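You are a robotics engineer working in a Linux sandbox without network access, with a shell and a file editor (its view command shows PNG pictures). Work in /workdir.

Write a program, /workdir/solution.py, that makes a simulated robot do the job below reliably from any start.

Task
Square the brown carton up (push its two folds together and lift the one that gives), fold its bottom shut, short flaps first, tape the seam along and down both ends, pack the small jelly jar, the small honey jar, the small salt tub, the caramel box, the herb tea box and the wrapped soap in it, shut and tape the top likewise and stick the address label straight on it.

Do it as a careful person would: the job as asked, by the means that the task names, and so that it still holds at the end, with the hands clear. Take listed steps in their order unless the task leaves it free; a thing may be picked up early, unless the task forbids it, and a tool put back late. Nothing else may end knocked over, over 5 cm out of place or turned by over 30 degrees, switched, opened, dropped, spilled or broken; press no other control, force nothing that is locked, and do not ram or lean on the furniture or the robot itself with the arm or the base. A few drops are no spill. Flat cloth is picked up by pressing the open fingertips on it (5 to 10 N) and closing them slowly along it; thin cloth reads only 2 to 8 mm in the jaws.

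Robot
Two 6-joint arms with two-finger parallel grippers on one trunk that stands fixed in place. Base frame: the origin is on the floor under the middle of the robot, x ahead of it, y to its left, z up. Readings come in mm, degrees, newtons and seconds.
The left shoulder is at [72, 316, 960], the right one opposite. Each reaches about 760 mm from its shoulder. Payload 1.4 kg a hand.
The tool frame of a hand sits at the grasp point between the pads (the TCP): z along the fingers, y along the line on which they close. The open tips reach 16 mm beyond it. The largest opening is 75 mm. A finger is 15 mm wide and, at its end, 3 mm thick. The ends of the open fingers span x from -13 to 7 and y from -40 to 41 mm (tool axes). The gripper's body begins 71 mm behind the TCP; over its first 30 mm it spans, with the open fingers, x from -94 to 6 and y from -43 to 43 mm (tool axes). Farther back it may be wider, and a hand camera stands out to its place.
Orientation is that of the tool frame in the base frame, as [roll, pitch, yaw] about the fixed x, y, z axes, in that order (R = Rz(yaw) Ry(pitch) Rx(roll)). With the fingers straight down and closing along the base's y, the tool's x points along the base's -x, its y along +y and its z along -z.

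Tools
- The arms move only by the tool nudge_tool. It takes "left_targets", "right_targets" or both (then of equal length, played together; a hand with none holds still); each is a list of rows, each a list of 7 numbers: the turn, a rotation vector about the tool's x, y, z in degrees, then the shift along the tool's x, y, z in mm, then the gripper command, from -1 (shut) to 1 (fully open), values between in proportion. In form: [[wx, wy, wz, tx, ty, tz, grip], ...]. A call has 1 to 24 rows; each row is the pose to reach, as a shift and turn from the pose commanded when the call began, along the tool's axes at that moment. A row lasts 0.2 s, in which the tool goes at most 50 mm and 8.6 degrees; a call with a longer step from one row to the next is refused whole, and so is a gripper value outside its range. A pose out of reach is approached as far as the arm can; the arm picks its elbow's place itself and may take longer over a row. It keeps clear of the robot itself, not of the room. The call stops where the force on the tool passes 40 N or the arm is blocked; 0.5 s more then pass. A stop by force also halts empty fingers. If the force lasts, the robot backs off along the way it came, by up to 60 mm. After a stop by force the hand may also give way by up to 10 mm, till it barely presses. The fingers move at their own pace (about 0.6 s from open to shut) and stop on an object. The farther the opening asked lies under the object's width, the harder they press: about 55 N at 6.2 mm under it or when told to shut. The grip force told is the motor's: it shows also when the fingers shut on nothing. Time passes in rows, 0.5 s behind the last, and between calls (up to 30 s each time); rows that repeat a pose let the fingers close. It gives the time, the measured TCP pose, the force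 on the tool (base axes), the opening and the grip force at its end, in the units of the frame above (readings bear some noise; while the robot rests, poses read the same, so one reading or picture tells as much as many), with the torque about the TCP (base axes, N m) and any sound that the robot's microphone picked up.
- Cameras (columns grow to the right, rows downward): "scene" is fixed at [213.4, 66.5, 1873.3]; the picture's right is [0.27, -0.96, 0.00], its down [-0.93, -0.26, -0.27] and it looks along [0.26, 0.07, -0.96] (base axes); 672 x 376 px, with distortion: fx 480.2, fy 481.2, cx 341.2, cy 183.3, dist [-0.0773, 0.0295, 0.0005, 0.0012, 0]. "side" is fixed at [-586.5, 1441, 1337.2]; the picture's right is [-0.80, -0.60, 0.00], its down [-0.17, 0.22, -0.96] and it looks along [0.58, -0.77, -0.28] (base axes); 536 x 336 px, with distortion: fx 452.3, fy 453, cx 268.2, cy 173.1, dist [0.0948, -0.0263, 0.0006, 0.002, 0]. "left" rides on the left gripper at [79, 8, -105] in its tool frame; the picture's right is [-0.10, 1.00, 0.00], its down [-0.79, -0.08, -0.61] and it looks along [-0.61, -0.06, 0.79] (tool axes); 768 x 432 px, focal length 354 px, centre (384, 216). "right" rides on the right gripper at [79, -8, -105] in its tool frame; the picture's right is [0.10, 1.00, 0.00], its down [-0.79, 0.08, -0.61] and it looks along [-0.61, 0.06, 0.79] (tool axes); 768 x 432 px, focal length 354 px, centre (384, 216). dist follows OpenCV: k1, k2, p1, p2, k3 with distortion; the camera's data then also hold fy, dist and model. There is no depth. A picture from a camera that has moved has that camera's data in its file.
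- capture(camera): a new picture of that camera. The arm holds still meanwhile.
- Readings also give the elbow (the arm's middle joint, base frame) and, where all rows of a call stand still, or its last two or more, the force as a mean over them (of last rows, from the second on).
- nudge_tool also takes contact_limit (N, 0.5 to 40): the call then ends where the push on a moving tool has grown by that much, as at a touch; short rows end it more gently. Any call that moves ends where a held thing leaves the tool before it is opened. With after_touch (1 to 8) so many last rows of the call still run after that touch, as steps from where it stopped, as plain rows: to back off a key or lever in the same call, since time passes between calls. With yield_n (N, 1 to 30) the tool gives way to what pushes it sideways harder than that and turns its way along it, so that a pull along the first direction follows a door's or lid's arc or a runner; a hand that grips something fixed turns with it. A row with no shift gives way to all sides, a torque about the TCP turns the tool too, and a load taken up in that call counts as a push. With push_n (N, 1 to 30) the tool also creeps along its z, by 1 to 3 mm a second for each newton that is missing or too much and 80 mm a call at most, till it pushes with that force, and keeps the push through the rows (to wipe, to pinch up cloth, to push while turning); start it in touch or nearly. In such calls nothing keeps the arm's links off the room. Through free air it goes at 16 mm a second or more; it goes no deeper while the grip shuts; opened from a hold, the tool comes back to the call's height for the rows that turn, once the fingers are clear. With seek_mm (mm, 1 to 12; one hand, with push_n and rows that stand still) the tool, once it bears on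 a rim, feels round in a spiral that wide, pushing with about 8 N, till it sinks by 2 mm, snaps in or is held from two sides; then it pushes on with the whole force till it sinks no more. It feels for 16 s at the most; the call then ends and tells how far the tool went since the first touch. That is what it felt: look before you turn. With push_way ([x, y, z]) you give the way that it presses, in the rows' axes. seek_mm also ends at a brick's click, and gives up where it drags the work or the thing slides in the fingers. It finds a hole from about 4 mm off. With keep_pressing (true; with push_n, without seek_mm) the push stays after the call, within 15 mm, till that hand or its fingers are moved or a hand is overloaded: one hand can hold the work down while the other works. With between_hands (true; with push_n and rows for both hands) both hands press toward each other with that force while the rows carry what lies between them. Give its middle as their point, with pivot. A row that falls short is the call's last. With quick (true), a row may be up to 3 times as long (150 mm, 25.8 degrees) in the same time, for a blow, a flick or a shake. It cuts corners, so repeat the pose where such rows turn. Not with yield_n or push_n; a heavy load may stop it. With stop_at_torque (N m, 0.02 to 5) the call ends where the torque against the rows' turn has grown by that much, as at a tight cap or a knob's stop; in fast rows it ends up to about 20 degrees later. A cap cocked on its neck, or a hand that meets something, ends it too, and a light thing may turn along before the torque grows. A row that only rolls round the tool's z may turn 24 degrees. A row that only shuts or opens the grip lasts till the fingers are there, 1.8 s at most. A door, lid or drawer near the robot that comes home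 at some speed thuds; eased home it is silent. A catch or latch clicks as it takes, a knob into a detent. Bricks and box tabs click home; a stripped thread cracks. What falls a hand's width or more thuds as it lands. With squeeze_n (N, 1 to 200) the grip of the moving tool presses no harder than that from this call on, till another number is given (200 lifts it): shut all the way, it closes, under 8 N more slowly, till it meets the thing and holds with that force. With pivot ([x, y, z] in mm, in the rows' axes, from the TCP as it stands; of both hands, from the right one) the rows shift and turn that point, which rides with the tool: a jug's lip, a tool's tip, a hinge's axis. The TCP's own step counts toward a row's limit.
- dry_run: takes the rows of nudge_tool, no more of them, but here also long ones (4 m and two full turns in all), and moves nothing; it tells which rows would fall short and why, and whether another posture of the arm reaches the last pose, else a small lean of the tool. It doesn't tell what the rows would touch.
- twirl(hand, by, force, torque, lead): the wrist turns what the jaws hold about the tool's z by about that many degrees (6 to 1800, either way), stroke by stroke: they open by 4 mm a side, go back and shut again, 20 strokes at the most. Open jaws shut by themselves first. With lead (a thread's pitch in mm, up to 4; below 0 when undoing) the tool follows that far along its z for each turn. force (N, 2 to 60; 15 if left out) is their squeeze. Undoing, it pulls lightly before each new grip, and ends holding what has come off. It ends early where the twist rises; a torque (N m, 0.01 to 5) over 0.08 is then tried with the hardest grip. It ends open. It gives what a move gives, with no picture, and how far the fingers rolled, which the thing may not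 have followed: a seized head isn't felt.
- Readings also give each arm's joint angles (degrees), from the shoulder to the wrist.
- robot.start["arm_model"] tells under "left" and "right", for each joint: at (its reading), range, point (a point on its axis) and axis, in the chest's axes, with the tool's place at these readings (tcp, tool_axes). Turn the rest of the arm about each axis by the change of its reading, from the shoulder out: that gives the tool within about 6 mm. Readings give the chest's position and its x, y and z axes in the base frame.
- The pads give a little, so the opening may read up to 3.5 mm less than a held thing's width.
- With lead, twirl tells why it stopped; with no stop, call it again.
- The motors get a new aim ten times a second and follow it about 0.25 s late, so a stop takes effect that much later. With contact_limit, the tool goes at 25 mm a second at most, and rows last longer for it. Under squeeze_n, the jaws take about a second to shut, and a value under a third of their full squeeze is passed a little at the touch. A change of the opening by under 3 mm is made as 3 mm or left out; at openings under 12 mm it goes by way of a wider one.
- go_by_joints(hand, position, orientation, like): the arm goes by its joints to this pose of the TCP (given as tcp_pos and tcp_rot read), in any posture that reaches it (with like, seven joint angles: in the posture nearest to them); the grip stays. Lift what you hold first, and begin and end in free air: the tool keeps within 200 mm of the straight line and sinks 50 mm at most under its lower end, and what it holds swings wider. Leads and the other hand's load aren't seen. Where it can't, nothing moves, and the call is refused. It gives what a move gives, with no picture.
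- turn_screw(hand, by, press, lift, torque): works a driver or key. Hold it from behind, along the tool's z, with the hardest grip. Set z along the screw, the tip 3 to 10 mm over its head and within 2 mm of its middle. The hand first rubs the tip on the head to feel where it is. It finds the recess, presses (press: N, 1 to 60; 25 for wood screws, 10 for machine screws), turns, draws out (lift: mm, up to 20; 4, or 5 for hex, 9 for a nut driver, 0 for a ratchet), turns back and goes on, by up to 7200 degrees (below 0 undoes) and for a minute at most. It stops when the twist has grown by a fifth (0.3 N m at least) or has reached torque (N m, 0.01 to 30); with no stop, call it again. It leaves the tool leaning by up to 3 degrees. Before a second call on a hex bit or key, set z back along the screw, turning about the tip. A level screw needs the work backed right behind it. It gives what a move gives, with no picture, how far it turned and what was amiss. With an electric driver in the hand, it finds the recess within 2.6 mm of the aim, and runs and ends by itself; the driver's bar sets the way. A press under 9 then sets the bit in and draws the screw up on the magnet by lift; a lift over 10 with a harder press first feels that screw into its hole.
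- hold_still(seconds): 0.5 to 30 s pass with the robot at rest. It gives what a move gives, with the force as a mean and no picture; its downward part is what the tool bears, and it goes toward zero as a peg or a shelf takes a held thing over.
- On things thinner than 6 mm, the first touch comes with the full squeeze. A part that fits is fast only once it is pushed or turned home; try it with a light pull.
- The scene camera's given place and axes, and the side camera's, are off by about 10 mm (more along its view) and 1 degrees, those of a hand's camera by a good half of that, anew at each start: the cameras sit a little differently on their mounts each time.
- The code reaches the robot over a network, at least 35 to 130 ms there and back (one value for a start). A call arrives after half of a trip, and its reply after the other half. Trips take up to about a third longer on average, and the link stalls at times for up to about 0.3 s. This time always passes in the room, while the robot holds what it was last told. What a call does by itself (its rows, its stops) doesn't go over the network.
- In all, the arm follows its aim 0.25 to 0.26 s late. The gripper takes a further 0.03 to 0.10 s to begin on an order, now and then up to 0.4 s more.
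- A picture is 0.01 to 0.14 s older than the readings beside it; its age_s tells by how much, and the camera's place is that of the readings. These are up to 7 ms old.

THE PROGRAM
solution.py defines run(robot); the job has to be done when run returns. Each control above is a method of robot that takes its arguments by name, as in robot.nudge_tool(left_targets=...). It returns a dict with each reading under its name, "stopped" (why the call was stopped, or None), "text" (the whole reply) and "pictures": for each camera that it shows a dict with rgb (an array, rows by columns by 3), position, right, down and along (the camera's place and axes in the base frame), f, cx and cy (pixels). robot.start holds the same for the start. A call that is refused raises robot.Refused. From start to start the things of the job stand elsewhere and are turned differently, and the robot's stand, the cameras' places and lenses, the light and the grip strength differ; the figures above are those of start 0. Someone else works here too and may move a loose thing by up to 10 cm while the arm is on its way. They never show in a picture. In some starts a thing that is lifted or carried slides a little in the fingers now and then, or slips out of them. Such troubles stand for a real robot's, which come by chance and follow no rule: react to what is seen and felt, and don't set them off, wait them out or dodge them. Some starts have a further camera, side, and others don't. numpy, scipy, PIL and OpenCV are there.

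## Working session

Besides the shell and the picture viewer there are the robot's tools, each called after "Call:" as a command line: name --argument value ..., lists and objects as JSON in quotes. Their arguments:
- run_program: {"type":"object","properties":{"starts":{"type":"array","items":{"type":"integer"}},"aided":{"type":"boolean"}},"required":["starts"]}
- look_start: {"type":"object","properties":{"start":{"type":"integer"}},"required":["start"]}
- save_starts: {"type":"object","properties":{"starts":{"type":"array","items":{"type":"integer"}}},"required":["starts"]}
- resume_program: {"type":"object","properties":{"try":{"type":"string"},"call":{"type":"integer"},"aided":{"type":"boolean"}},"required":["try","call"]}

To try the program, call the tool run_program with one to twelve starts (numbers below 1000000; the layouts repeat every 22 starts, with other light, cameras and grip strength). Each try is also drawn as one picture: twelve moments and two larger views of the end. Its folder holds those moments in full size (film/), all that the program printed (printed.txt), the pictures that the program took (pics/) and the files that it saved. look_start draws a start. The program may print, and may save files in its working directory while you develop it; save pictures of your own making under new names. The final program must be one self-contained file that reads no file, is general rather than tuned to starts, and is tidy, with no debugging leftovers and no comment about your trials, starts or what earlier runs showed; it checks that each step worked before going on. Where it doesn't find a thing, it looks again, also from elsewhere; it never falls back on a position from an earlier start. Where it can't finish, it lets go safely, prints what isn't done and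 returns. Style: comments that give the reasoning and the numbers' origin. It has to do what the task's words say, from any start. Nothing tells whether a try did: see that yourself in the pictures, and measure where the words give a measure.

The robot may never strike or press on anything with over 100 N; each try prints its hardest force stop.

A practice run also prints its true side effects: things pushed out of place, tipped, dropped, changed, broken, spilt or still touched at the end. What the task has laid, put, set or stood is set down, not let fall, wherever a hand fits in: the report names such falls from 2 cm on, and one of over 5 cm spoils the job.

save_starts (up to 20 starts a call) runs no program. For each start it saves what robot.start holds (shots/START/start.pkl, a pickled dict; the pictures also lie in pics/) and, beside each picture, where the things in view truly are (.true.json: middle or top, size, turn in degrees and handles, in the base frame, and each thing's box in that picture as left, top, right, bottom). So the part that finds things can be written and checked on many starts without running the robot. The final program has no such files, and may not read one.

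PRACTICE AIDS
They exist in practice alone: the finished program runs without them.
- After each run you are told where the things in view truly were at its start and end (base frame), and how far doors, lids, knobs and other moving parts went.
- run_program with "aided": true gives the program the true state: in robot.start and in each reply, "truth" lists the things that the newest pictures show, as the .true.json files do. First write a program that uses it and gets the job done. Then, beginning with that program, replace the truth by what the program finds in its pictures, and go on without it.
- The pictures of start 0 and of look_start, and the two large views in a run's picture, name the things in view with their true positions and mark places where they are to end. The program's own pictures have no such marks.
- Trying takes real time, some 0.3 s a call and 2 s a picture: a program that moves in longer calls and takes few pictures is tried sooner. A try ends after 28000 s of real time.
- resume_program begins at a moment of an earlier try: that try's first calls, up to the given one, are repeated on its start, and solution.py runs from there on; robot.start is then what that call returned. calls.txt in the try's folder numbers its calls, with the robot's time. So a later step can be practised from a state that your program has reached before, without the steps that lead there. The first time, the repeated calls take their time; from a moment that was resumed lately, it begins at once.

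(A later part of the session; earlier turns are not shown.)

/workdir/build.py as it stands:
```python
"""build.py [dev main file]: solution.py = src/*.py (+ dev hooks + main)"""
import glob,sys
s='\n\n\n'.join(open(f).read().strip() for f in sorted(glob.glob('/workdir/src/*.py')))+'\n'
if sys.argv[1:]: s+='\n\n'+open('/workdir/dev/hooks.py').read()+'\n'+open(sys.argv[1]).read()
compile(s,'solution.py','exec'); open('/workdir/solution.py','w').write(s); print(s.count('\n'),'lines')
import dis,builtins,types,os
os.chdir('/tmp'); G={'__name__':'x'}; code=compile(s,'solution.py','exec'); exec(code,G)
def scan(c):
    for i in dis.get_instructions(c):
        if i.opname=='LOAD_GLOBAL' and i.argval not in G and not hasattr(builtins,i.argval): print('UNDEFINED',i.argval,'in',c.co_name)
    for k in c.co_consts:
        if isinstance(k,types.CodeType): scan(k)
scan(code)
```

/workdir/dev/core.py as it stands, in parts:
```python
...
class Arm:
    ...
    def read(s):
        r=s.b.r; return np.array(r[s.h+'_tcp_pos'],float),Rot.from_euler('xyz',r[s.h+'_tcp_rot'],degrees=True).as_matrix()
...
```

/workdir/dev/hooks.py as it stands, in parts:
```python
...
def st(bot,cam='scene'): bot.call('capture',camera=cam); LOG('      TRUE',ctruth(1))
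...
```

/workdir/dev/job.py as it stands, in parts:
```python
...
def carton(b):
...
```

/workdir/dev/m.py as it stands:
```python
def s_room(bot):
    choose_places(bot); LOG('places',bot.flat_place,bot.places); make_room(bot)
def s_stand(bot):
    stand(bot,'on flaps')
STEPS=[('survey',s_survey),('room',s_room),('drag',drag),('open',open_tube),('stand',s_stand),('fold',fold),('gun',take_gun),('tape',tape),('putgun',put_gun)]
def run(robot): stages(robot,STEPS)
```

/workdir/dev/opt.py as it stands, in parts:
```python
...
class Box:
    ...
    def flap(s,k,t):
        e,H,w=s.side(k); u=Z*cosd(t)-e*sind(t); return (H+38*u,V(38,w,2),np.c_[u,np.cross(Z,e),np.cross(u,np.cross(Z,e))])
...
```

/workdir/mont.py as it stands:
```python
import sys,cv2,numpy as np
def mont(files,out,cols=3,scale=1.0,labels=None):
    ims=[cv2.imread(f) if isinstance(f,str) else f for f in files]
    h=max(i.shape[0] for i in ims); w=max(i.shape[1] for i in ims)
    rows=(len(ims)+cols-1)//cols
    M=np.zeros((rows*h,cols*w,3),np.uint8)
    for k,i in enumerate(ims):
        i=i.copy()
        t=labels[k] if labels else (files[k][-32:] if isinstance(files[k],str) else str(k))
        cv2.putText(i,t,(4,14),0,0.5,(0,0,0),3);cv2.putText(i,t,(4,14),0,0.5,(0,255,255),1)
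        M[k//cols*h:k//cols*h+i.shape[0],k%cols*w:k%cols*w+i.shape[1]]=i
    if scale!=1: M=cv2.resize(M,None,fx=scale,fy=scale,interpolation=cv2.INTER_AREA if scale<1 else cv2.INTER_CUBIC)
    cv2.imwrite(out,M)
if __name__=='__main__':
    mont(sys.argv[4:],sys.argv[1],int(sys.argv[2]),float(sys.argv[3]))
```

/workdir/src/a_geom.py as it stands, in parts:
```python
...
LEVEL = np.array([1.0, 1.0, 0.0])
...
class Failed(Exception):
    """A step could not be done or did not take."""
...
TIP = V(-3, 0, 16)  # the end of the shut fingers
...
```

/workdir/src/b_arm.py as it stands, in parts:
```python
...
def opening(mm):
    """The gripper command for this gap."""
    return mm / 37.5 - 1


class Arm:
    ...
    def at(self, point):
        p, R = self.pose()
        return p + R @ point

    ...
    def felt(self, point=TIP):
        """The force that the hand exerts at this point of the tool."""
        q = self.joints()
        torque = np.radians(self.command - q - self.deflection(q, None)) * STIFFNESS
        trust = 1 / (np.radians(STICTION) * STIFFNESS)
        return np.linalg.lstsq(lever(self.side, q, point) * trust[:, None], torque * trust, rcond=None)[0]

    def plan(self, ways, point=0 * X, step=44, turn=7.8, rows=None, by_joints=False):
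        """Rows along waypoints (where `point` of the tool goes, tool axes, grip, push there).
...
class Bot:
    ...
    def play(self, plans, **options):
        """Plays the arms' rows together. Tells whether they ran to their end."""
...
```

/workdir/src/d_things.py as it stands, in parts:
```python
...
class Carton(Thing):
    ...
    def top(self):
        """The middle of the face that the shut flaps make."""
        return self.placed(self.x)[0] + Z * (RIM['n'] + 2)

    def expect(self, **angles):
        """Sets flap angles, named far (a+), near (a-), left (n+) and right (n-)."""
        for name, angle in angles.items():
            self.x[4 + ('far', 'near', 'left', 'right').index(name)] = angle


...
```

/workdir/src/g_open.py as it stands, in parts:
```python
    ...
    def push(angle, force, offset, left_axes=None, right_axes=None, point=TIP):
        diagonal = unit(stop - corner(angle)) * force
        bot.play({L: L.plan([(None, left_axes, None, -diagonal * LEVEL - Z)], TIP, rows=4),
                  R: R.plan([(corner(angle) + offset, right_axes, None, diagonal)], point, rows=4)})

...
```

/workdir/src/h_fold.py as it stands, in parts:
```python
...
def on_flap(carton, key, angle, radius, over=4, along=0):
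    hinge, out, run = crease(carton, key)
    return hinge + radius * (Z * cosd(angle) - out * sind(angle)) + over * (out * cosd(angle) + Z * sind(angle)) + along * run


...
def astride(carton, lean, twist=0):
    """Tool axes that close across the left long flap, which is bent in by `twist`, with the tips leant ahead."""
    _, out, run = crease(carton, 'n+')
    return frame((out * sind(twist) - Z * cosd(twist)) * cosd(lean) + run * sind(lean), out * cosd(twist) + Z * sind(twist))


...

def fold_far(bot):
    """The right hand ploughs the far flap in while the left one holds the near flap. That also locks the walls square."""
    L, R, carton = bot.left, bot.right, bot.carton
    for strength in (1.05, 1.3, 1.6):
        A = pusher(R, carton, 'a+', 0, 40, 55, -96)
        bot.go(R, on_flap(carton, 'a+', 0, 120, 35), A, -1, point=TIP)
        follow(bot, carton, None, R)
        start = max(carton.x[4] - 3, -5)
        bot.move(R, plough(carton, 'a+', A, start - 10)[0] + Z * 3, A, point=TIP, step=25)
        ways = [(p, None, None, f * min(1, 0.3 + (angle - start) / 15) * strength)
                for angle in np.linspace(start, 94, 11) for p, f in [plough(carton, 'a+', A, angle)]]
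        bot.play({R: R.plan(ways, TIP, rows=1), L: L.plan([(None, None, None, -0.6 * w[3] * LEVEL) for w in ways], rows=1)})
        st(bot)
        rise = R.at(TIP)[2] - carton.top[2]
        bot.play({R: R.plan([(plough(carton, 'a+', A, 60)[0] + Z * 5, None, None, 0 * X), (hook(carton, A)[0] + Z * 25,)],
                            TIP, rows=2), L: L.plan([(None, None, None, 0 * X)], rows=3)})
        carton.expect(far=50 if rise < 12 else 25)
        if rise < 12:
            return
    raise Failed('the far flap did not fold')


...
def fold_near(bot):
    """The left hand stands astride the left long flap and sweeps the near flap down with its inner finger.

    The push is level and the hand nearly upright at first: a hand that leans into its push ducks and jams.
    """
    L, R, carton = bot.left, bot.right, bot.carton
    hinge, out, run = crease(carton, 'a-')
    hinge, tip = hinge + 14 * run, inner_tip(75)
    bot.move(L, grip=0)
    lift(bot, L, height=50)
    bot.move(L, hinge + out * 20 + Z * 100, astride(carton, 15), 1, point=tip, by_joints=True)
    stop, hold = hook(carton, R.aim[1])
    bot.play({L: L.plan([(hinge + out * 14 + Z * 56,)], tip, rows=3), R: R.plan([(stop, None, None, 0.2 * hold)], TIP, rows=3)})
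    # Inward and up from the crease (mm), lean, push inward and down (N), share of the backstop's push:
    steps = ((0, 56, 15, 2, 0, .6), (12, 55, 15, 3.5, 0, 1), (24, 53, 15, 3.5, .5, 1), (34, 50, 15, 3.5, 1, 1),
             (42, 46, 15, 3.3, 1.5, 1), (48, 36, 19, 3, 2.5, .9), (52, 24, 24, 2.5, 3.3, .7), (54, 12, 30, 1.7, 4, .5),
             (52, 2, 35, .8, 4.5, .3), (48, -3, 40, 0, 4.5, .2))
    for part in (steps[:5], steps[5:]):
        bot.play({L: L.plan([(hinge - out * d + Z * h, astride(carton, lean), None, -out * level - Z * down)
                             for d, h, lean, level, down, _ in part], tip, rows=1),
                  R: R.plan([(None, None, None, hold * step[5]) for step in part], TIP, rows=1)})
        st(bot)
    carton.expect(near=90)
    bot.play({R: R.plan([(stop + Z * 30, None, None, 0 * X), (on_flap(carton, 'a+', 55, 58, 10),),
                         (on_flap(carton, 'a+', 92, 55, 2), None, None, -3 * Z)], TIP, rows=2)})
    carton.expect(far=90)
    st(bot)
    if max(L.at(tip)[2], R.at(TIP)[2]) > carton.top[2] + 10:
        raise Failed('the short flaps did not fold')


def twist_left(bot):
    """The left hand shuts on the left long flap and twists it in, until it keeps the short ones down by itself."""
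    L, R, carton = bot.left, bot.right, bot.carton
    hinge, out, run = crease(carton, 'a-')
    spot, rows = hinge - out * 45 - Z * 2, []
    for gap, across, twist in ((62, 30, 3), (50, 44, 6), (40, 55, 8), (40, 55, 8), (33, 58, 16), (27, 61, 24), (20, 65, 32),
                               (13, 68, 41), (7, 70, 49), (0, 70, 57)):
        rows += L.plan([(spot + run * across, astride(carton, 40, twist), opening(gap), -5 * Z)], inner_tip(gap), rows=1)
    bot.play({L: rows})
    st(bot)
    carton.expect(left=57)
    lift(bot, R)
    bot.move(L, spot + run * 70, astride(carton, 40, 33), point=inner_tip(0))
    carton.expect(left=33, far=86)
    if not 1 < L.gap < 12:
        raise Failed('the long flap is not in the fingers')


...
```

```bash
cd /workdir && sed -n 1,135p src/d_things.py; cat src/e_survey.py | sed -n 1,102p
```

```text
# =====================================================================================
# The things of the job. Sizes are measured; colour classes take
# warm = (r - b) / sum, green = (2 g - r - b) / sum and the brightness, all against the table.
# =====================================================================================
def card(warm, green, bright):
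    return ramp(warm, 0.04, 0.18)


def lit_card(warm, green, bright):
    return np.clip(warm * bright / 0.22, 0, 1.3)


def brown(warm, green, bright):
    return np.minimum(ramp(warm, 0.05, 0.11), ramp(abs(green), 0.11, 0.07))


def vivid(warm, green, bright):
    return ramp(np.hypot(warm, green), 0.03, 0.17)


def grey(warm, green, bright):
    return np.minimum(ramp(np.hypot(warm, green), 0.07, 0.035), ramp(bright, 1.7, 1.3))


def gold(warm, green, bright):
    return np.minimum(ramp(warm, 0.07, 0.13), ramp(green, 0.045, 0.085))


def amber(warm, green, bright):
    return np.minimum(ramp(warm, 0.15, 0.25), ramp(green, -0.03, 0.01))


def orange(warm, green, bright):
    return np.minimum(ramp(warm, 0.22, 0.3), ramp(abs(green + 0.07), 0.09, 0.05))


def red(warm, green, bright):
    return ramp(green, -0.12, -0.22)


def blue(warm, green, bright):
    return ramp(warm, -0.05, -0.16)


def leaf(warm, green, bright):
    return ramp(green - warm, 0.03, 0.13)


def white(warm, green, bright):
    return np.minimum(ramp(bright, 0.95, 1.65), ramp(np.hypot(warm, green), 0.13, 0.07))


def dark(warm, green, bright):
    return np.minimum(ramp(bright, 0.9, 0.7), ramp(warm, 0.0, -0.06))


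LONG, SHORT, FLAP, CARD = 220.0, 150.0, 76.0, 4.0
RIM = {'a': 47.0, 'n': 50.5}  # the flaps' creases over the walls' middle: short and long flaps
FLAPS = ('a+', 'a-', 'n+', 'n-')


class Carton(Thing):
    """x: the walls' middle (2), the long walls' heading, the walls' angle (90 is square), 4 flap angles.

    a runs along the long walls and n across them; a flap is named by the side that it hangs on.
    Lying, it rests on a long wall, with the flaps at work toward the robot; otherwise they are on top.
    """
    spread = V(25, 25, 10, 10, 6, 6, 6, 6)
    reaches, enough = (20, 14, 10, 7, 5, 3), (0.45, 60)

    def __init__(self, x, state):
        super().__init__('carton', card, np.array(x, float))
        self.state = state  # 'lying', 'on flaps' or 'upright'

    def placed(self, x):
        """The middle and the axes: along the long walls, across them, toward the flaps at work."""
        a = toward(x[2])
        if self.state == 'lying':
            return V(x[0], x[1], TABLE + CARD + SHORT / 2 * sind(x[3])), a, Z, np.cross(a, Z)
        return V(x[0], x[1], TABLE + RIM['n'] + (FLAP if self.state == 'on flaps' else CARD)), a, np.cross(Z, a), Z

    def panels(self, x):
        """Blocks for the walls, the flaps at work and the other flaps."""
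        middle, a, n, w = self.placed(x)
        d = n * sind(x[3]) + a * cosd(x[3])
        walls, flaps, lower = [], [], []
        for key, angle in zip(FLAPS, x[4:]):
            sign, rim = (1 if key[1] == '+' else -1), RIM[key[0]]
            run, length, shift = (d, SHORT, a * LONG / 2) if key[0] == 'a' else (a, LONG, d * SHORT / 2)
            out = np.cross(run, w)
            out = out * np.sign(out @ shift) * sign
            wall = middle + sign * shift + out * CARD / 2
            walls.append(block(wall, (length / 2, rim, CARD / 2), np.c_[run, w, out]))
            for group, up, t in ((flaps, w, angle), (lower, -w, 90 * (self.state == 'upright'))):
                reach, face = up * cosd(t) - out * sind(t), up * sind(t) + out * cosd(t)
                hinge = wall + up * rim - out * CARD / 2
                group.append(block(hinge + reach * FLAP / 2 + face * CARD / 2,
                                   (length / 2 - 3, FLAP / 2, CARD / 2), np.c_[run, reach, face]))
        return walls, flaps, lower

    def parts(self, x):
        return [corners(b) for group in self.panels(x) for b in group]

    def blocks(self):
        return sum(self.panels(self.x), [])

    @property
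    def yaws(self):
        return self.x[2] + np.arange(-24, 25, 8)

    def probes(self):
        walls, flaps, lower = self.panels(np.r_[0, 0, 0, self.x[3:]])
        inside = np.concatenate([corners(block(b[0], b[1] * V(.8, .7, 0), b[2]))[::2] for b in walls + lower])
        outside = np.concatenate([corners(b) for b in walls]) * V(1.35, 1.45, 0)
        if self.state == 'lying':
            outside = grid((-145, 145), (-100, 0, 100), [0])
        return [(inside - Z * TABLE, card, 1), (outside[::4 if len(outside) > 8 else 1], card, 0)]

    @property
    def top(self):
        """The middle of the face that the shut flaps make."""
        return self.placed(self.x)[0] + Z * (RIM['n'] + 2)

    def expect(self, **angles):
        """Sets flap angles, named far (a+), near (a-), left (n+) and right (n-)."""
        for name, angle in angles.items():
            self.x[4 + ('far', 'near', 'left', 'right').index(name)] = angle


class Sheet(Thing):
    """The upper faces of the flat carton. Its cut edges lie in shadow, so these give the sharper outline."""
    spread = V(40, 40, 10)
    reaches, enough = (20, 14, 8, 5, 3), (0.3, 60)
    yaws = np.arange(-150, -29, 6)

# =====================================================================================
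# Looking round. The hands take pictures of the flat carton from very different postures:
# as it must come out at one place in all of them, they tell each arm's errors.
# =====================================================================================
# Postures of the right hand, which the left one takes mirrored: TCP, then lean ahead, lean aside, spin, yaw.
REST = (240, -330, 990, 5, 0, 0, 0)
NEAR, FAR = (310, -350, 975, -6, 0, 0, -8), (400, -320, 960, 5, 10, -35, 0)
WIDE, WIDE_FAR = (310, -500, 990, 0, 0, 0, -35), (420, -480, 980, 10, 0, -20, -20)  # the left side has no fence
SIDEWAYS, AHEAD, ROLLED = (350, -290, 935, 0, 40, 30, 0), (290, -300, 980, 40, -10, 20, 0), (340, -300, 950, 40, 20, 100, 0)
ACROSS, OVER, BEYOND = (350, -30, 910, 30, 40, -30, 0), (330, -40, 920, 20, -20, 30, 0), (490, -40, 950, 40, 10, 90, 0)
WATCH = (300, -240, 1000, 25, 0, 0, 48)  # shows the middle of the table and doesn't hide it from above
ROUND = ((WIDE, NEAR), (WIDE_FAR, FAR), (SIDEWAYS, ACROSS), (ROLLED, OVER), (ROLLED, BEYOND), (AHEAD, ROLLED),
         (OVER, ROLLED), (BEYOND, AHEAD), (ACROSS, SIDEWAYS), (NEAR, REST))


def posture(arm, numbers):
    x, y, z, ahead, aside, spin, yaw = numbers
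    return V(x, y * arm.side, z), tool(ahead, aside * arm.side, spin * arm.side, yaw * arm.side)


def rest(bot, *arms, grip=None):
    """Takes the hands out of the way of the work and of the scene camera."""
    for arm in arms or bot.arms:
        if norm(arm.aim[0] - posture(arm, REST)[0]) > 5:
            bot.go(arm, *posture(arm, REST), grip)


def look_round(bot):
    views = []
    for pair in ((REST, REST),) + ROUND:
        moved = [arm for arm, new in zip(bot.arms, pair) if norm(arm.aim[0] - posture(arm, new)[0]) > 5]
        bot.move_both(*[(*posture(arm, new), 1) for arm, new in zip(bot.arms, pair)], by_joints=True)
        views += [bot.look(arm) for arm in moved + [None] * (not views)]
    return views


def calibrate(bot, views, things, reaches):
    fit(views, things, bot.things, reaches, calibrate=True)
    for view in views:
        view.place()


def survey(bot, views):
    for arm in bot.arms:
        find_mount(arm, [v for v in views if v.arm is arm])
    for view in views:
        view.place()
    bot.carton = Sheet()
    poses, score = search(views[:5], bot.carton.probes(), np.arange(250, 720, 12), np.arange(-350, 400, 12), Sheet.yaws)
    if score.max() < 0.25:
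        raise Failed('the flat carton is not to be seen')
    bot.carton.x = poses[score.argmax()]
    bot.things = [bot.carton]
    calibrate(bot, views, bot.things, (40, 30, 20, 12))
    calibrate(bot, views, bot.things, (8, 5, 3))
    bot.board, bot.gun, bot.label, bot.items = Board(), Gun(), Label(), [Item(name) for name in GOODS]
    for thing in [bot.board, bot.gun, bot.label] + bot.items:
        locate(views, thing, bot.things)
        bot.things.append(thing)
    calibrate(bot, views, [t for t in bot.things if t is not bot.board and t.x is not None], (4, 3, 3))
    bot.fence = find_fence(views)
    bot.room.append(block((600, bot.fence - 100, 1000), (900, 100, 1000)))
    for thing in bot.things:
        if thing.x is None and thing is not bot.board:
            look_for(bot, thing, views, bot.arms)
    bot.gun_home = None
    # The table reaches at least as near to the robot as what lies on it.
    bot.edge = min(corners(bot.carton.blocks()[0])[:, 0].min() + 15, min(item.p[0] for item in bot.items) - 30)


def watch(bot, *arms):
    """Takes the hands to where they see the work."""
    for arm in arms:
        if norm(arm.aim[0] - posture(arm, WATCH)[0]) > 5:
            bot.go(arm, *posture(arm, WATCH), 1)


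def look_for(bot, thing, views, arms):
    """Searches the whole table for a thing, with more and more pictures from these arms."""
    for pair in ((WATCH, WATCH), (WIDE, NEAR), (WIDE_FAR, FAR), (SIDEWAYS, ACROSS)):
        for arm in arms:
            bot.go(arm, *posture(arm, pair[arm is bot.right]), 1)
        views = views + [bot.look(camera) for camera in (None, *arms)]
        if locate(views, thing, bot.things):
            return
    raise Failed(f'the {thing.name} is not to be seen')


def follow(bot, thing, *cameras):
    """Finds a thing afresh, as it may have been moved, and tells how far.

    A camera is an arm, or None for the scene. If the arms had to go and look for it, the answer is infinite.
    """
    before = thing.x
    views = [bot.look(camera) for camera in cameras]
    if not thing.confirm(views, bot.things, before[:3]) or thing.support < thing.enough[0] + 0.12:
        thing.x = before
        views += [bot.look(camera) for camera in (None, *bot.arms) if camera not in cameras]
        if not locate(views, thing, bot.things, before):
            look_for(bot, thing, [], [arm for arm in cameras if arm])
            return np.inf
    return norm(thing.x[:2] - before[:2])
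```

```bash
cd /workdir && cat dev/vw.py && ls runs/060_start1 runs/060_start1/pics runs/060_start1/film | head -60
```

```text
import sys,glob,os,cv2
sys.path.insert(0,'/workdir')
from mont import mont
# usage: vw.py cols scale RUN[:start,start]|- patterns...   hand pictures are turned upright
cols=int(sys.argv[1]); sc=float(sys.argv[2]); run,_,st=sys.argv[3].partition(':')
if run=='-': run=max(int(os.path.basename(f).split('_')[0]) for f in glob.glob('/workdir/runs/*'))
runs=[f'/workdir/runs/{int(run):03d}_start{s}' for s in st.split(',')] if st else sorted(glob.glob('/workdir/runs/%03d_*'%int(run)))
fs=[]
for r in runs:
    for p in sys.argv[4:] or ['pics/*']:
        p,_,sl=p.partition('@'); g=[f for f in sorted(glob.glob(r+'/'+p)) if f.endswith(('png','jpg'))]
        fs+=eval(f'g[{sl}]') if sl else g
if not sys.argv[4:]: fs=[f for f in fs if '/000_' not in f]
ims=[]
for f in fs:
    i=cv2.imread(f)
    if f.endswith(('left.png','right.png')): i=i[::-1,::-1].copy()
    ims.append(i)
mont(ims,'/workdir/v/a.png',cols,sc,[f.split('_start')[1].split('/')[0]+':'+os.path.basename(f)[:-4] for f in fs]); print(len(fs))
runs/060_start1:
calls.txt
ck_fold.key
ck_fold.pkl
ck_stand.key
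ck_stand.pkl
film
film.png
log.txt
pics
pics.pkl
printed.txt
solution.py

runs/060_start1/film:
00_0s.png
01_20s.png
02_34s.png
03_71s.png
04_89s.png
05_108s.png
06_121s.png
07_144s.png
08_177s.png
09_196s.png
10_210s.png
11_214s.png

runs/060_start1/pics:
137_right.json
137_right.png
139_scene.json
139_scene.png
140_left.json
140_left.png
141_right.json
141_right.png
151_scene.json
151_scene.png
152_right.json
152_right.png
155_scene.json
155_scene.png
162_scene.json
162_scene.png
164_scene.json
164_scene.png
166_scene.json
166_scene.png
```

```bash
cd /workdir && export OMP_NUM_THREADS=1 OPENBLAS_NUM_THREADS=1 && python3 - <<'E'
import cv2,numpy as np
a=cv2.imread('runs/060_start1/pics/166_scene.png'); print(a.shape)
b=cv2.imread('runs/060_start1/film/11_214s.png'); print(b.shape)
c=cv2.resize(a[60:300,230:500],None,fx=3,fy=3,interpolation=cv2.INTER_CUBIC)
b=cv2.resize(b,None,fx=720/b.shape[0],fy=720/b.shape[0])
cv2.imwrite('v/a.png',np.hstack([c,b]))
E
```

```text
(376, 672, 3)
(400, 640, 3)
```

View /workdir/v/a.png

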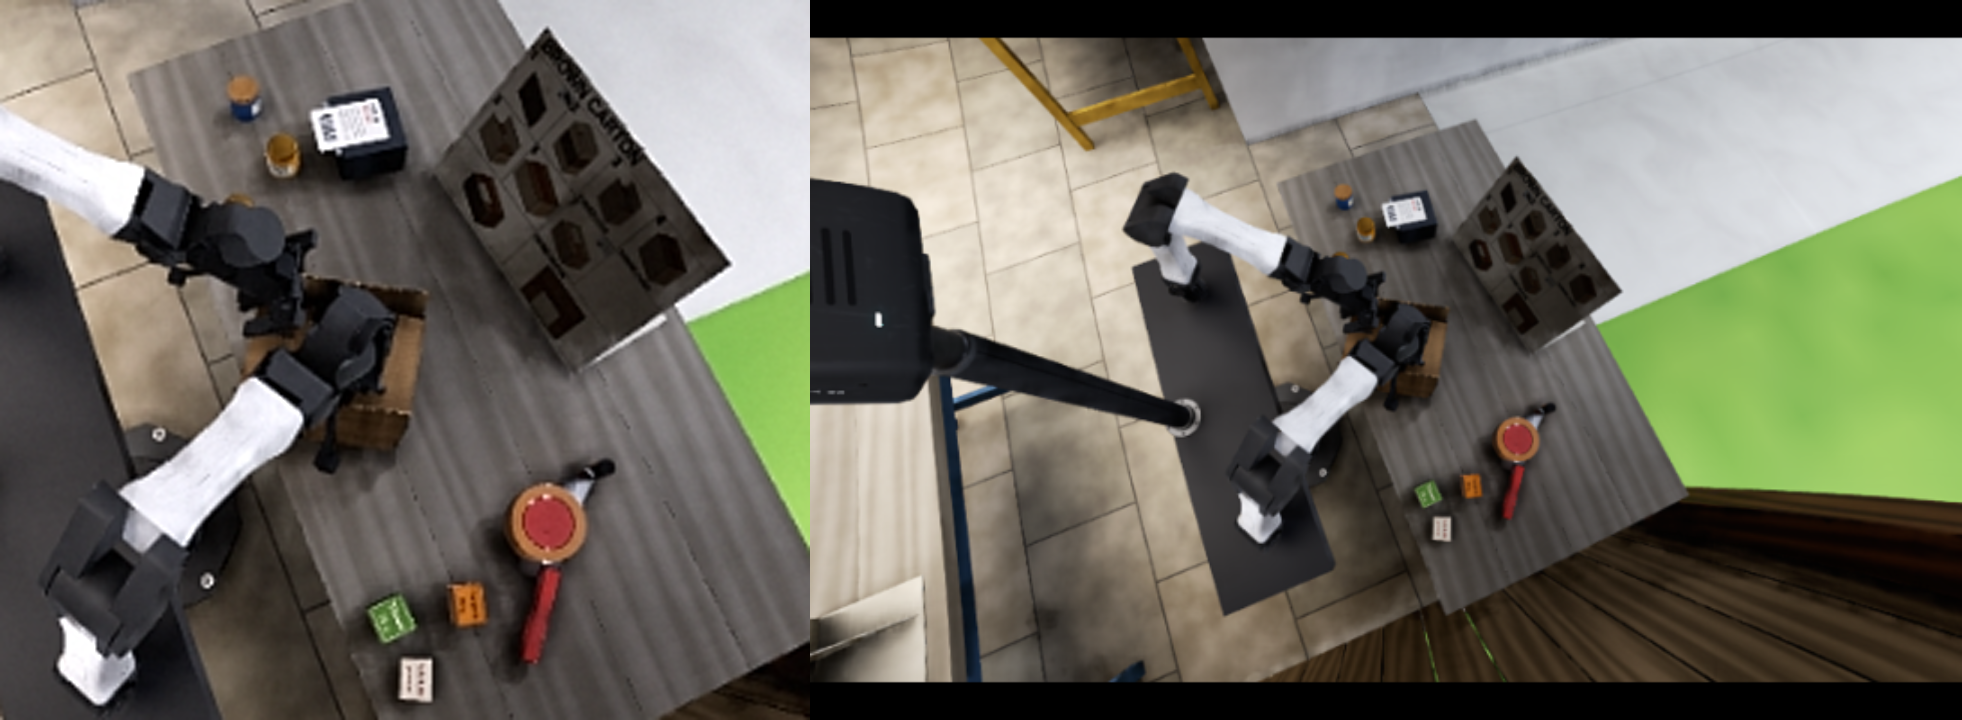

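```bash
cd /workdir && python3 - <<'E'
import re
s=open('src/h_fold.py').read()
s=s.replace('''def fold_far(bot):''','''def press_down(bot, points, height, most=14):
    """Lets these points of the hands, which are aimed below a height, bear on harder until they are down there.

    A soft arm stops short by the force that it wasn't told of, so it is told the force that it feels.
    """
    for attempt in range(5):
        high = [arm for arm, point in points.items() if arm.at(point)[2] > height]
        if not high or attempt == 4:
            return not high
        bot.play({arm: arm.plan([(None, None, None, arm.push[0] * LEVEL + Z * max(arm.felt(points[arm])[2] - 0.5, -most))],
                                points[arm], rows=2) for arm in high})


def fold_far(bot):''')
s=s.replace('''             (42, 46, 15, 3.3, 1.5, 1), (48, 36, 19, 3, 2.5, .9), (52, 24, 24, 2.5, 3.3, .7), (54, 12, 30, 1.7, 4, .5),
             (52, 2, 35, .8, 4.5, .3), (48, -3, 40, 0, 4.5, .2))''','''             (42, 46, 15, 3.3, 1.5, 1), (47, 36, 21, 3, 2.5, .9), (48, 24, 28, 2.5, 3.8, .7), (46, 12, 35, 1.5, 5, .5),
             (42, 2, 41, .5, 6, .3), (38, -4, 46, 0, 6.5, .2))''')
s=s.replace('''    The push is level and the hand nearly upright at first: a hand that leans into its push ducks and jams.
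''','''    The push is level and the hand nearly upright at first: a hand that leans into its push ducks and jams.
    It ends leaning and near the crease, so that its palm stays behind the end of the long flap.
''')
s=s.replace('''    bot.play({R: R.plan([(stop + Z * 30, None, None, 0 * X), (on_flap(carton, 'a+', 55, 58, 10),),
                         (on_flap(carton, 'a+', 92, 55, 2), None, None, -3 * Z)], TIP, rows=2)})
    carton.expect(far=90)
    st(bot)
    if max(L.at(tip)[2], R.at(TIP)[2]) > carton.top[2] + 10:
        raise Failed('the short flaps did not fold')''','''    bot.play({R: R.plan([(stop + Z * 30, None, None, 0 * X), (on_flap(carton, 'a+', 55, 60, 10),),
                         (on_flap(carton, 'a+', 98, 56, 2), None, None, out - 5.5 * Z)], TIP, rows=2)})
    carton.expect(far=90)
    st(bot)
    down = press_down(bot, {L: tip, R: TIP}, hinge[2] + 4)
    st(bot)
    if not down:
        raise Failed('the short flaps did not fold')''')
s=s.replace("spot, rows = hinge - out * 45 - Z * 2, []","spot, push, rows = hinge - out * 38 - Z * 3, L.push[0], []")
s=s.replace("astride(carton, 40, twist), opening(gap), -5 * Z)]","astride(carton, 46, twist), opening(gap), push)]")
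s=s.replace("astride(carton, 40, 33), point","astride(carton, 46, 33), point")
# far flap: firmer, judged by the same measure
s=s.replace("for strength in (1.05, 1.3, 1.6):","for strength in (1.2, 1.45, 1.7):")
s=s.replace('''        st(bot)
        rise = R.at(TIP)[2] - carton.top[2]
''','''        st(bot)
        down = press_down(bot, {R: TIP}, carton.top[2] + 2)
        st(bot)
''')
s=s.replace('''        carton.expect(far=50 if rise < 12 else 25)
        if rise < 12:''','''        carton.expect(far=50 if down else 25)
        if down:''')
open('src/h_fold.py','w').write(s)
E
cat src/i_tape.py; python3 build.py dev/m.py
```

```text
# =====================================================================================
# Taping. The gun's axes: u from the handle to the roller, v toward the blade, w up as it lies.
# =====================================================================================
# The hand takes the handle from above with its camera toward the roller, leaning 20 degrees to clear the roll.
GUN_GRIP, GUN_GRIP_AT = frame(V(sind(20), 0, -cosd(20)), -Y), V(45, 0, -6)
ROLLER = V(235, -33, 0)
ROLLER_IN_HAND = (ROLLER - GUN_GRIP_AT) @ GUN_GRIP


def gun_axes(a, angle):
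    """The gun upright, to be drawn along -a, with its handle `angle` over the level."""
    u, v = a * cosd(angle) - Z * sind(angle), a * sind(angle) + Z * cosd(angle)
    return np.c_[u, v, np.cross(u, v)]


def gun_hand(carton, along, over, angle):
    """The hand's pose with the roller's middle so far along the seam and so high over the top."""
    a = toward(carton.x[2])
    R = gun_axes(a, angle) @ GUN_GRIP
    return carton.top + a * along + Z * over - R @ ROLLER_IN_HAND, R


def gun_grip(x, grip=(GUN_GRIP_AT, GUN_GRIP)):
    """The hand's pose on the gun as it lies at x."""
    return local(x, grip[0] + Z * Gun.AXIS), rot(Z, x[2]) @ grip[1]


def seize_gun(bot, grip):
    R, gun = bot.right, bot.gun
    for _ in range(4):
        p, A = gun_grip(gun.x, grip)
        bot.go(R, p + Z * 90, R.reaching(A, p + Z * 90), 1)
        if follow(bot, gun, None, R) > 20:
            continue
        p, A = gun_grip(gun.x, grip)
        if R.reach(p, A)[1] < -3:
            return False
        bot.play({R: R.plan([(p + Z * 35, A), (p + Z * 12,), (p,)], step=20)})
        if R.pose()[0][2] < p[2] + 8:
            bot.play({R: R.plan([(None, None, -1)], rows=6)}, squeeze_n=200)
            if 18 < R.gap < 28:
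                balls = V(*[(u, 0, 0, 15) for u in (-50, -25, 0, 25, 50)], *[(*V(133, 25, 0) + c, 28) for c in ring(30, 0, 6)],
                          (235, -33, -16, 14), (235, -33, 16, 14), (195, -15, 0, 26), (90, -20, -24, 18), (140, -28, -24, 14))
                R.held = np.c_[(balls[:, :3] - grip[0]) @ grip[1], balls[:, 3]]
                R.load = 4.3, (V(105, 10, 0) - grip[0]) @ grip[1]
                bot.move(R, p + Z * 45, step=15)
                if R.gap > 18:
                    bot.things.remove(gun)
                    return True
                R.load = R.held = None
        bot.play({R: R.plan([(None, None, 1), (p + Z * 45,)])})
    raise Failed('the tape gun could not be picked up')


def lay_gun(bot, x, grip):
    R, (p, A) = bot.right, gun_grip(x, grip)
    if norm(R.aim[0] - p) > 150:
        bot.go(R, p + Z * 100, R.reaching(A, p + Z * 100))
    bot.play({R: R.plan([(p + Z * 40, A), (p + Z * 15,), (p + Z * 2,)], step=20)})
    R.load = R.held = None
    bot.move(R, p, rows=2)
    bot.move(R, grip=1)
    bot.play({R: R.plan([(p + Z * 40,), (p + Z * 90, R.reaching(A, p + Z * 90))], step=25)})
    bot.gun.x = x
    bot.things.append(bot.gun)


def rate_gun(bot, xs, grip):
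    """The merit of these places of the gun for a grip: the hand's room and reach."""
    ps, As = (V(*part) for part in zip(*[gun_grip(x, grip) for x in xs]))
    return bot.rate(bot.right, ps[:, None] + V(0 * Z, 45 * Z), As[:, None], 75, bot.obstacles(bot.gun), room=10)


def clear_for(bot, poses):
    """Sets aside the goods that the right hand would meet at these poses."""
    R = bot.right
    zone = [block(middle * LEVEL + Z * TABLE, (radius, radius, 99)) for pose in poses
            for middle, radius in zip(*R.balls(R.reach(*pose)[0], 75)) if middle[2] - radius < TABLE + 66]
    for item in bot.items:
        if item in bot.things and distance(item.p, zone) < 24:
            set_aside(bot, item, zone + work_zone(bot)[2:])


def shift_gun(bot, goal):
    """Moves the gun with the camera toward the handle's end. That grip is of no use for taping, but reaches farther."""
    grips = [(V(u, 0, -6), frame(V(sind(lean), 0, -cosd(lean)), Y)) for u in (42, 20, 0) for lean in (20, 30, 40)]
    for _ in range(3):
        grip = max(grips, key=lambda g: rate_gun(bot, (bot.gun.x, goal), g).min() + 0.1 * g[0][0])
        clear_for(bot, [gun_grip(x, grip) for x in (bot.gun.x, goal)])
        if seize_gun(bot, grip):
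            return lay_gun(bot, goal, grip)
    raise Failed('the tape gun is out of reach')


def handy_place(bot):
    """The place nearest to the gun's own where the taping grip reaches it. The wrist's roll is what limits it."""
    xs = bot.gun.x + grid(np.arange(-140, 21, 10), np.arange(-60, 61, 15), np.arange(0, 46, 5))
    rim_points = V(*[local(x, np.r_[grid((-55, 0, 55), (-12, 12), [30]), ring(55, 30) + V(133, 22, 0), [(245, -45, 30)]]) for x in xs])
    room = np.minimum(distance(rim_points, bot.obstacles(bot.gun)).min(1), distance(rim_points, work_zone(bot)[2:]).min(1) - 10)
    merit = np.minimum(rate_gun(bot, xs, (GUN_GRIP_AT, GUN_GRIP)), 17) * 3 + np.minimum(room, 15) \
        - 0.05 * norm((xs - bot.gun.x) * V(1, 1, 3))
    return xs[merit.argmax()]


def take_gun(bot):
    R, gun = bot.right, bot.gun
    for _ in range(3):
        if min(R.reach(p + Z * rise, A)[1] for p, A in [gun_grip(gun.x)] for rise in (0, 45)) < 2:
            bot.gun_home = gun.x.copy() if bot.gun_home is None else bot.gun_home
            shift_gun(bot, handy_place(bot))
        if seize_gun(bot, (GUN_GRIP_AT, GUN_GRIP)):
            return lift(bot, R, height=60)
    raise Failed('the tape gun is out of reach')


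def put_gun(bot):
    lay_gun(bot, bot.gun.x, (GUN_GRIP_AT, GUN_GRIP))


def beside_gun(bot, spots, Rs, gap, gun_poses):
    """Of all these places for the left fingertips and tool axes, the pair that leaves the gun most room."""
    L, R = bot.arms
    balls = [R.balls(R.reach(*gun_hand(bot.carton, *pose))[0]) for pose in gun_poses]
    spots, Rs = np.repeat(spots, len(Rs), 0), np.tile(Rs, (len(spots), 1, 1))
    merit = bot.rate(L, (spots - Rs @ TIP)[:, None] + V(0 * Z, 40 * Z), Rs[:, None], gap, bot.obstacles(bot.carton),
                     other=[np.concatenate(part) for part in zip(*balls)])
    best = (merit - 20 * Rs[:, 2, 2] - 0.02 * np.arange(len(spots)) / len(spots)).argmax()
    return spots[best], Rs[best]


def hold_shut(bot):
    """The left fingertips press one long flap each down, near the near end, and come together as the flaps sink."""
    L, carton = bot.left, bot.carton
    az = carton.x[2]
    Rs = V(*[frame(toward(az + skew) * sind(lean) - Z * cosd(lean), toward(az + skew + 90))
             for skew in (0, -15, 15, -30) for lean in (20, 30, 40, 50)])
    spot, A = beside_gun(bot, carton.top - toward(az) * V([70], [85]), Rs, 50, ((END - 16, 12, 80), (50, 12, 85)))
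    bot.go(L, spot + Z * 70, A, 1, point=TIP)
    bot.play({L: L.plan([(spot + Z * height, None, opening(gap), -Z * force) for height, gap, force in
                         ((40, 75, 2), (28, 72, 7), (18, 65, 10), (10, 55, 13), (3, 48, 16), (0, 44, 20))], TIP, rows=2)})
    carton.expect(left=90, right=90, far=90, near=90)
    if L.at(TIP)[2] > spot[2] + 10:
        raise Failed('the long flaps do not lie flat')


def roll(bot, steps, speed=12):
    """Rolls through steps of (along the seam, over the top, the handle's angle, push along, push down)."""
    R, carton = bot.right, bot.carton
    a, bot.heard = toward(carton.x[2]), ''
    ways = [(p + A @ ROLLER_IN_HAND, A, None, a * level - Z * down)
            for *pose, level, down in steps for p, A in [gun_hand(carton, *pose)]]
    bot.play({R: R.plan(ways, ROLLER_IN_HAND, step=speed)})
    return bot.heard


def brace(bot):
    """The left hand presses on the top, clear of the gun, so that the carton stands the push on its near wall."""
    L, carton = bot.left, bot.carton
    _, a, n, _ = carton.placed(carton.x)
    Rs = V(*[leaning(tilt, carton.x[2] + az, carton.x[2] + camera) for tilt in (20, 30, 40) for az in (-60, -40, -20, 0)
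             for camera in range(90, 271, 30)])
    spot, A = beside_gun(bot, carton.top + grid((-10, 10, -30, 30), (20, 40), [0]) @ V(a, n, Z), Rs, 0,
                         ((-100, 12, 45), (-END, DOWN, 38), (-END, DOWN, 60)))
    bot.go(L, spot + Z * 35, A, -1, point=TIP)
    bot.play({L: L.plan([(spot, None, None, -2 * Z), (None, None, None, -24 * Z)], TIP, rows=3)})


END = LONG / 2 + CARD + 12  # the roller's middle when it bears on an end wall
DOWN = -58  # the tape is to go 50 mm down each end


def tape(bot):
    """Draws one strip up the far wall, along the seam and down the near wall, and cuts it there.

    Tape comes off the roll, with a rip, only where the roller presses: with 14 N on the springy flaps, 8 N on a wall.
    """
    L, R, carton = bot.left, bot.right, bot.carton
    hold_shut(bot)
    st(bot)
    bot.go(R, *gun_hand(carton, END + 20, 25, 65))
    gt(bot)
    roll(bot, [(END + 16, -30, 80, 0, 0), (END + 16, DOWN, 96, 0, 0)], 25)
    gt(bot)
    roll(bot, [(END, DOWN, 96, -1, 0), (END, DOWN, 96, -7, 0)])
    gt(bot)
    roll(bot, [(END, -30, 94, -7, 0), (END, -4, 90, -7, 0)])
    gt(bot)
    roll(bot, [(END - 4, 8, 85, -5, 5), (END - 16, 12, 80, 0, 13), (80, 12, 83, 0, 15), (50, 12, 85, 0, 15)])
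    gt(bot)
    lift(bot, L, height=50)
    rest(bot, L)
    roll(bot, [(0, 12, 65, 0, 15), (-50, 12, 52, 0, 15), (-100, 12, 45, 0, 14)])
    gt(bot)
    brace(bot)
    gt(bot)
    roll(bot, [(-END + 8, 10, 42, 3, 9), (-END, -2, 38, 8, 2)], 6)
    gt(bot)
    roll(bot, [(-END, DOWN, 38, 10, 0)], 8)
    gt(bot)
    roll(bot, [(-END, DOWN, 60, 8, 0)])
    gt(bot)
    roll(bot, [(-END - 5, DOWN, 55, 0, 0), (-END - 25, DOWN + 10, 50, 0, 0)], 25)
    lift(bot, L, height=50)
    rest(bot, L)
2034 lines
```

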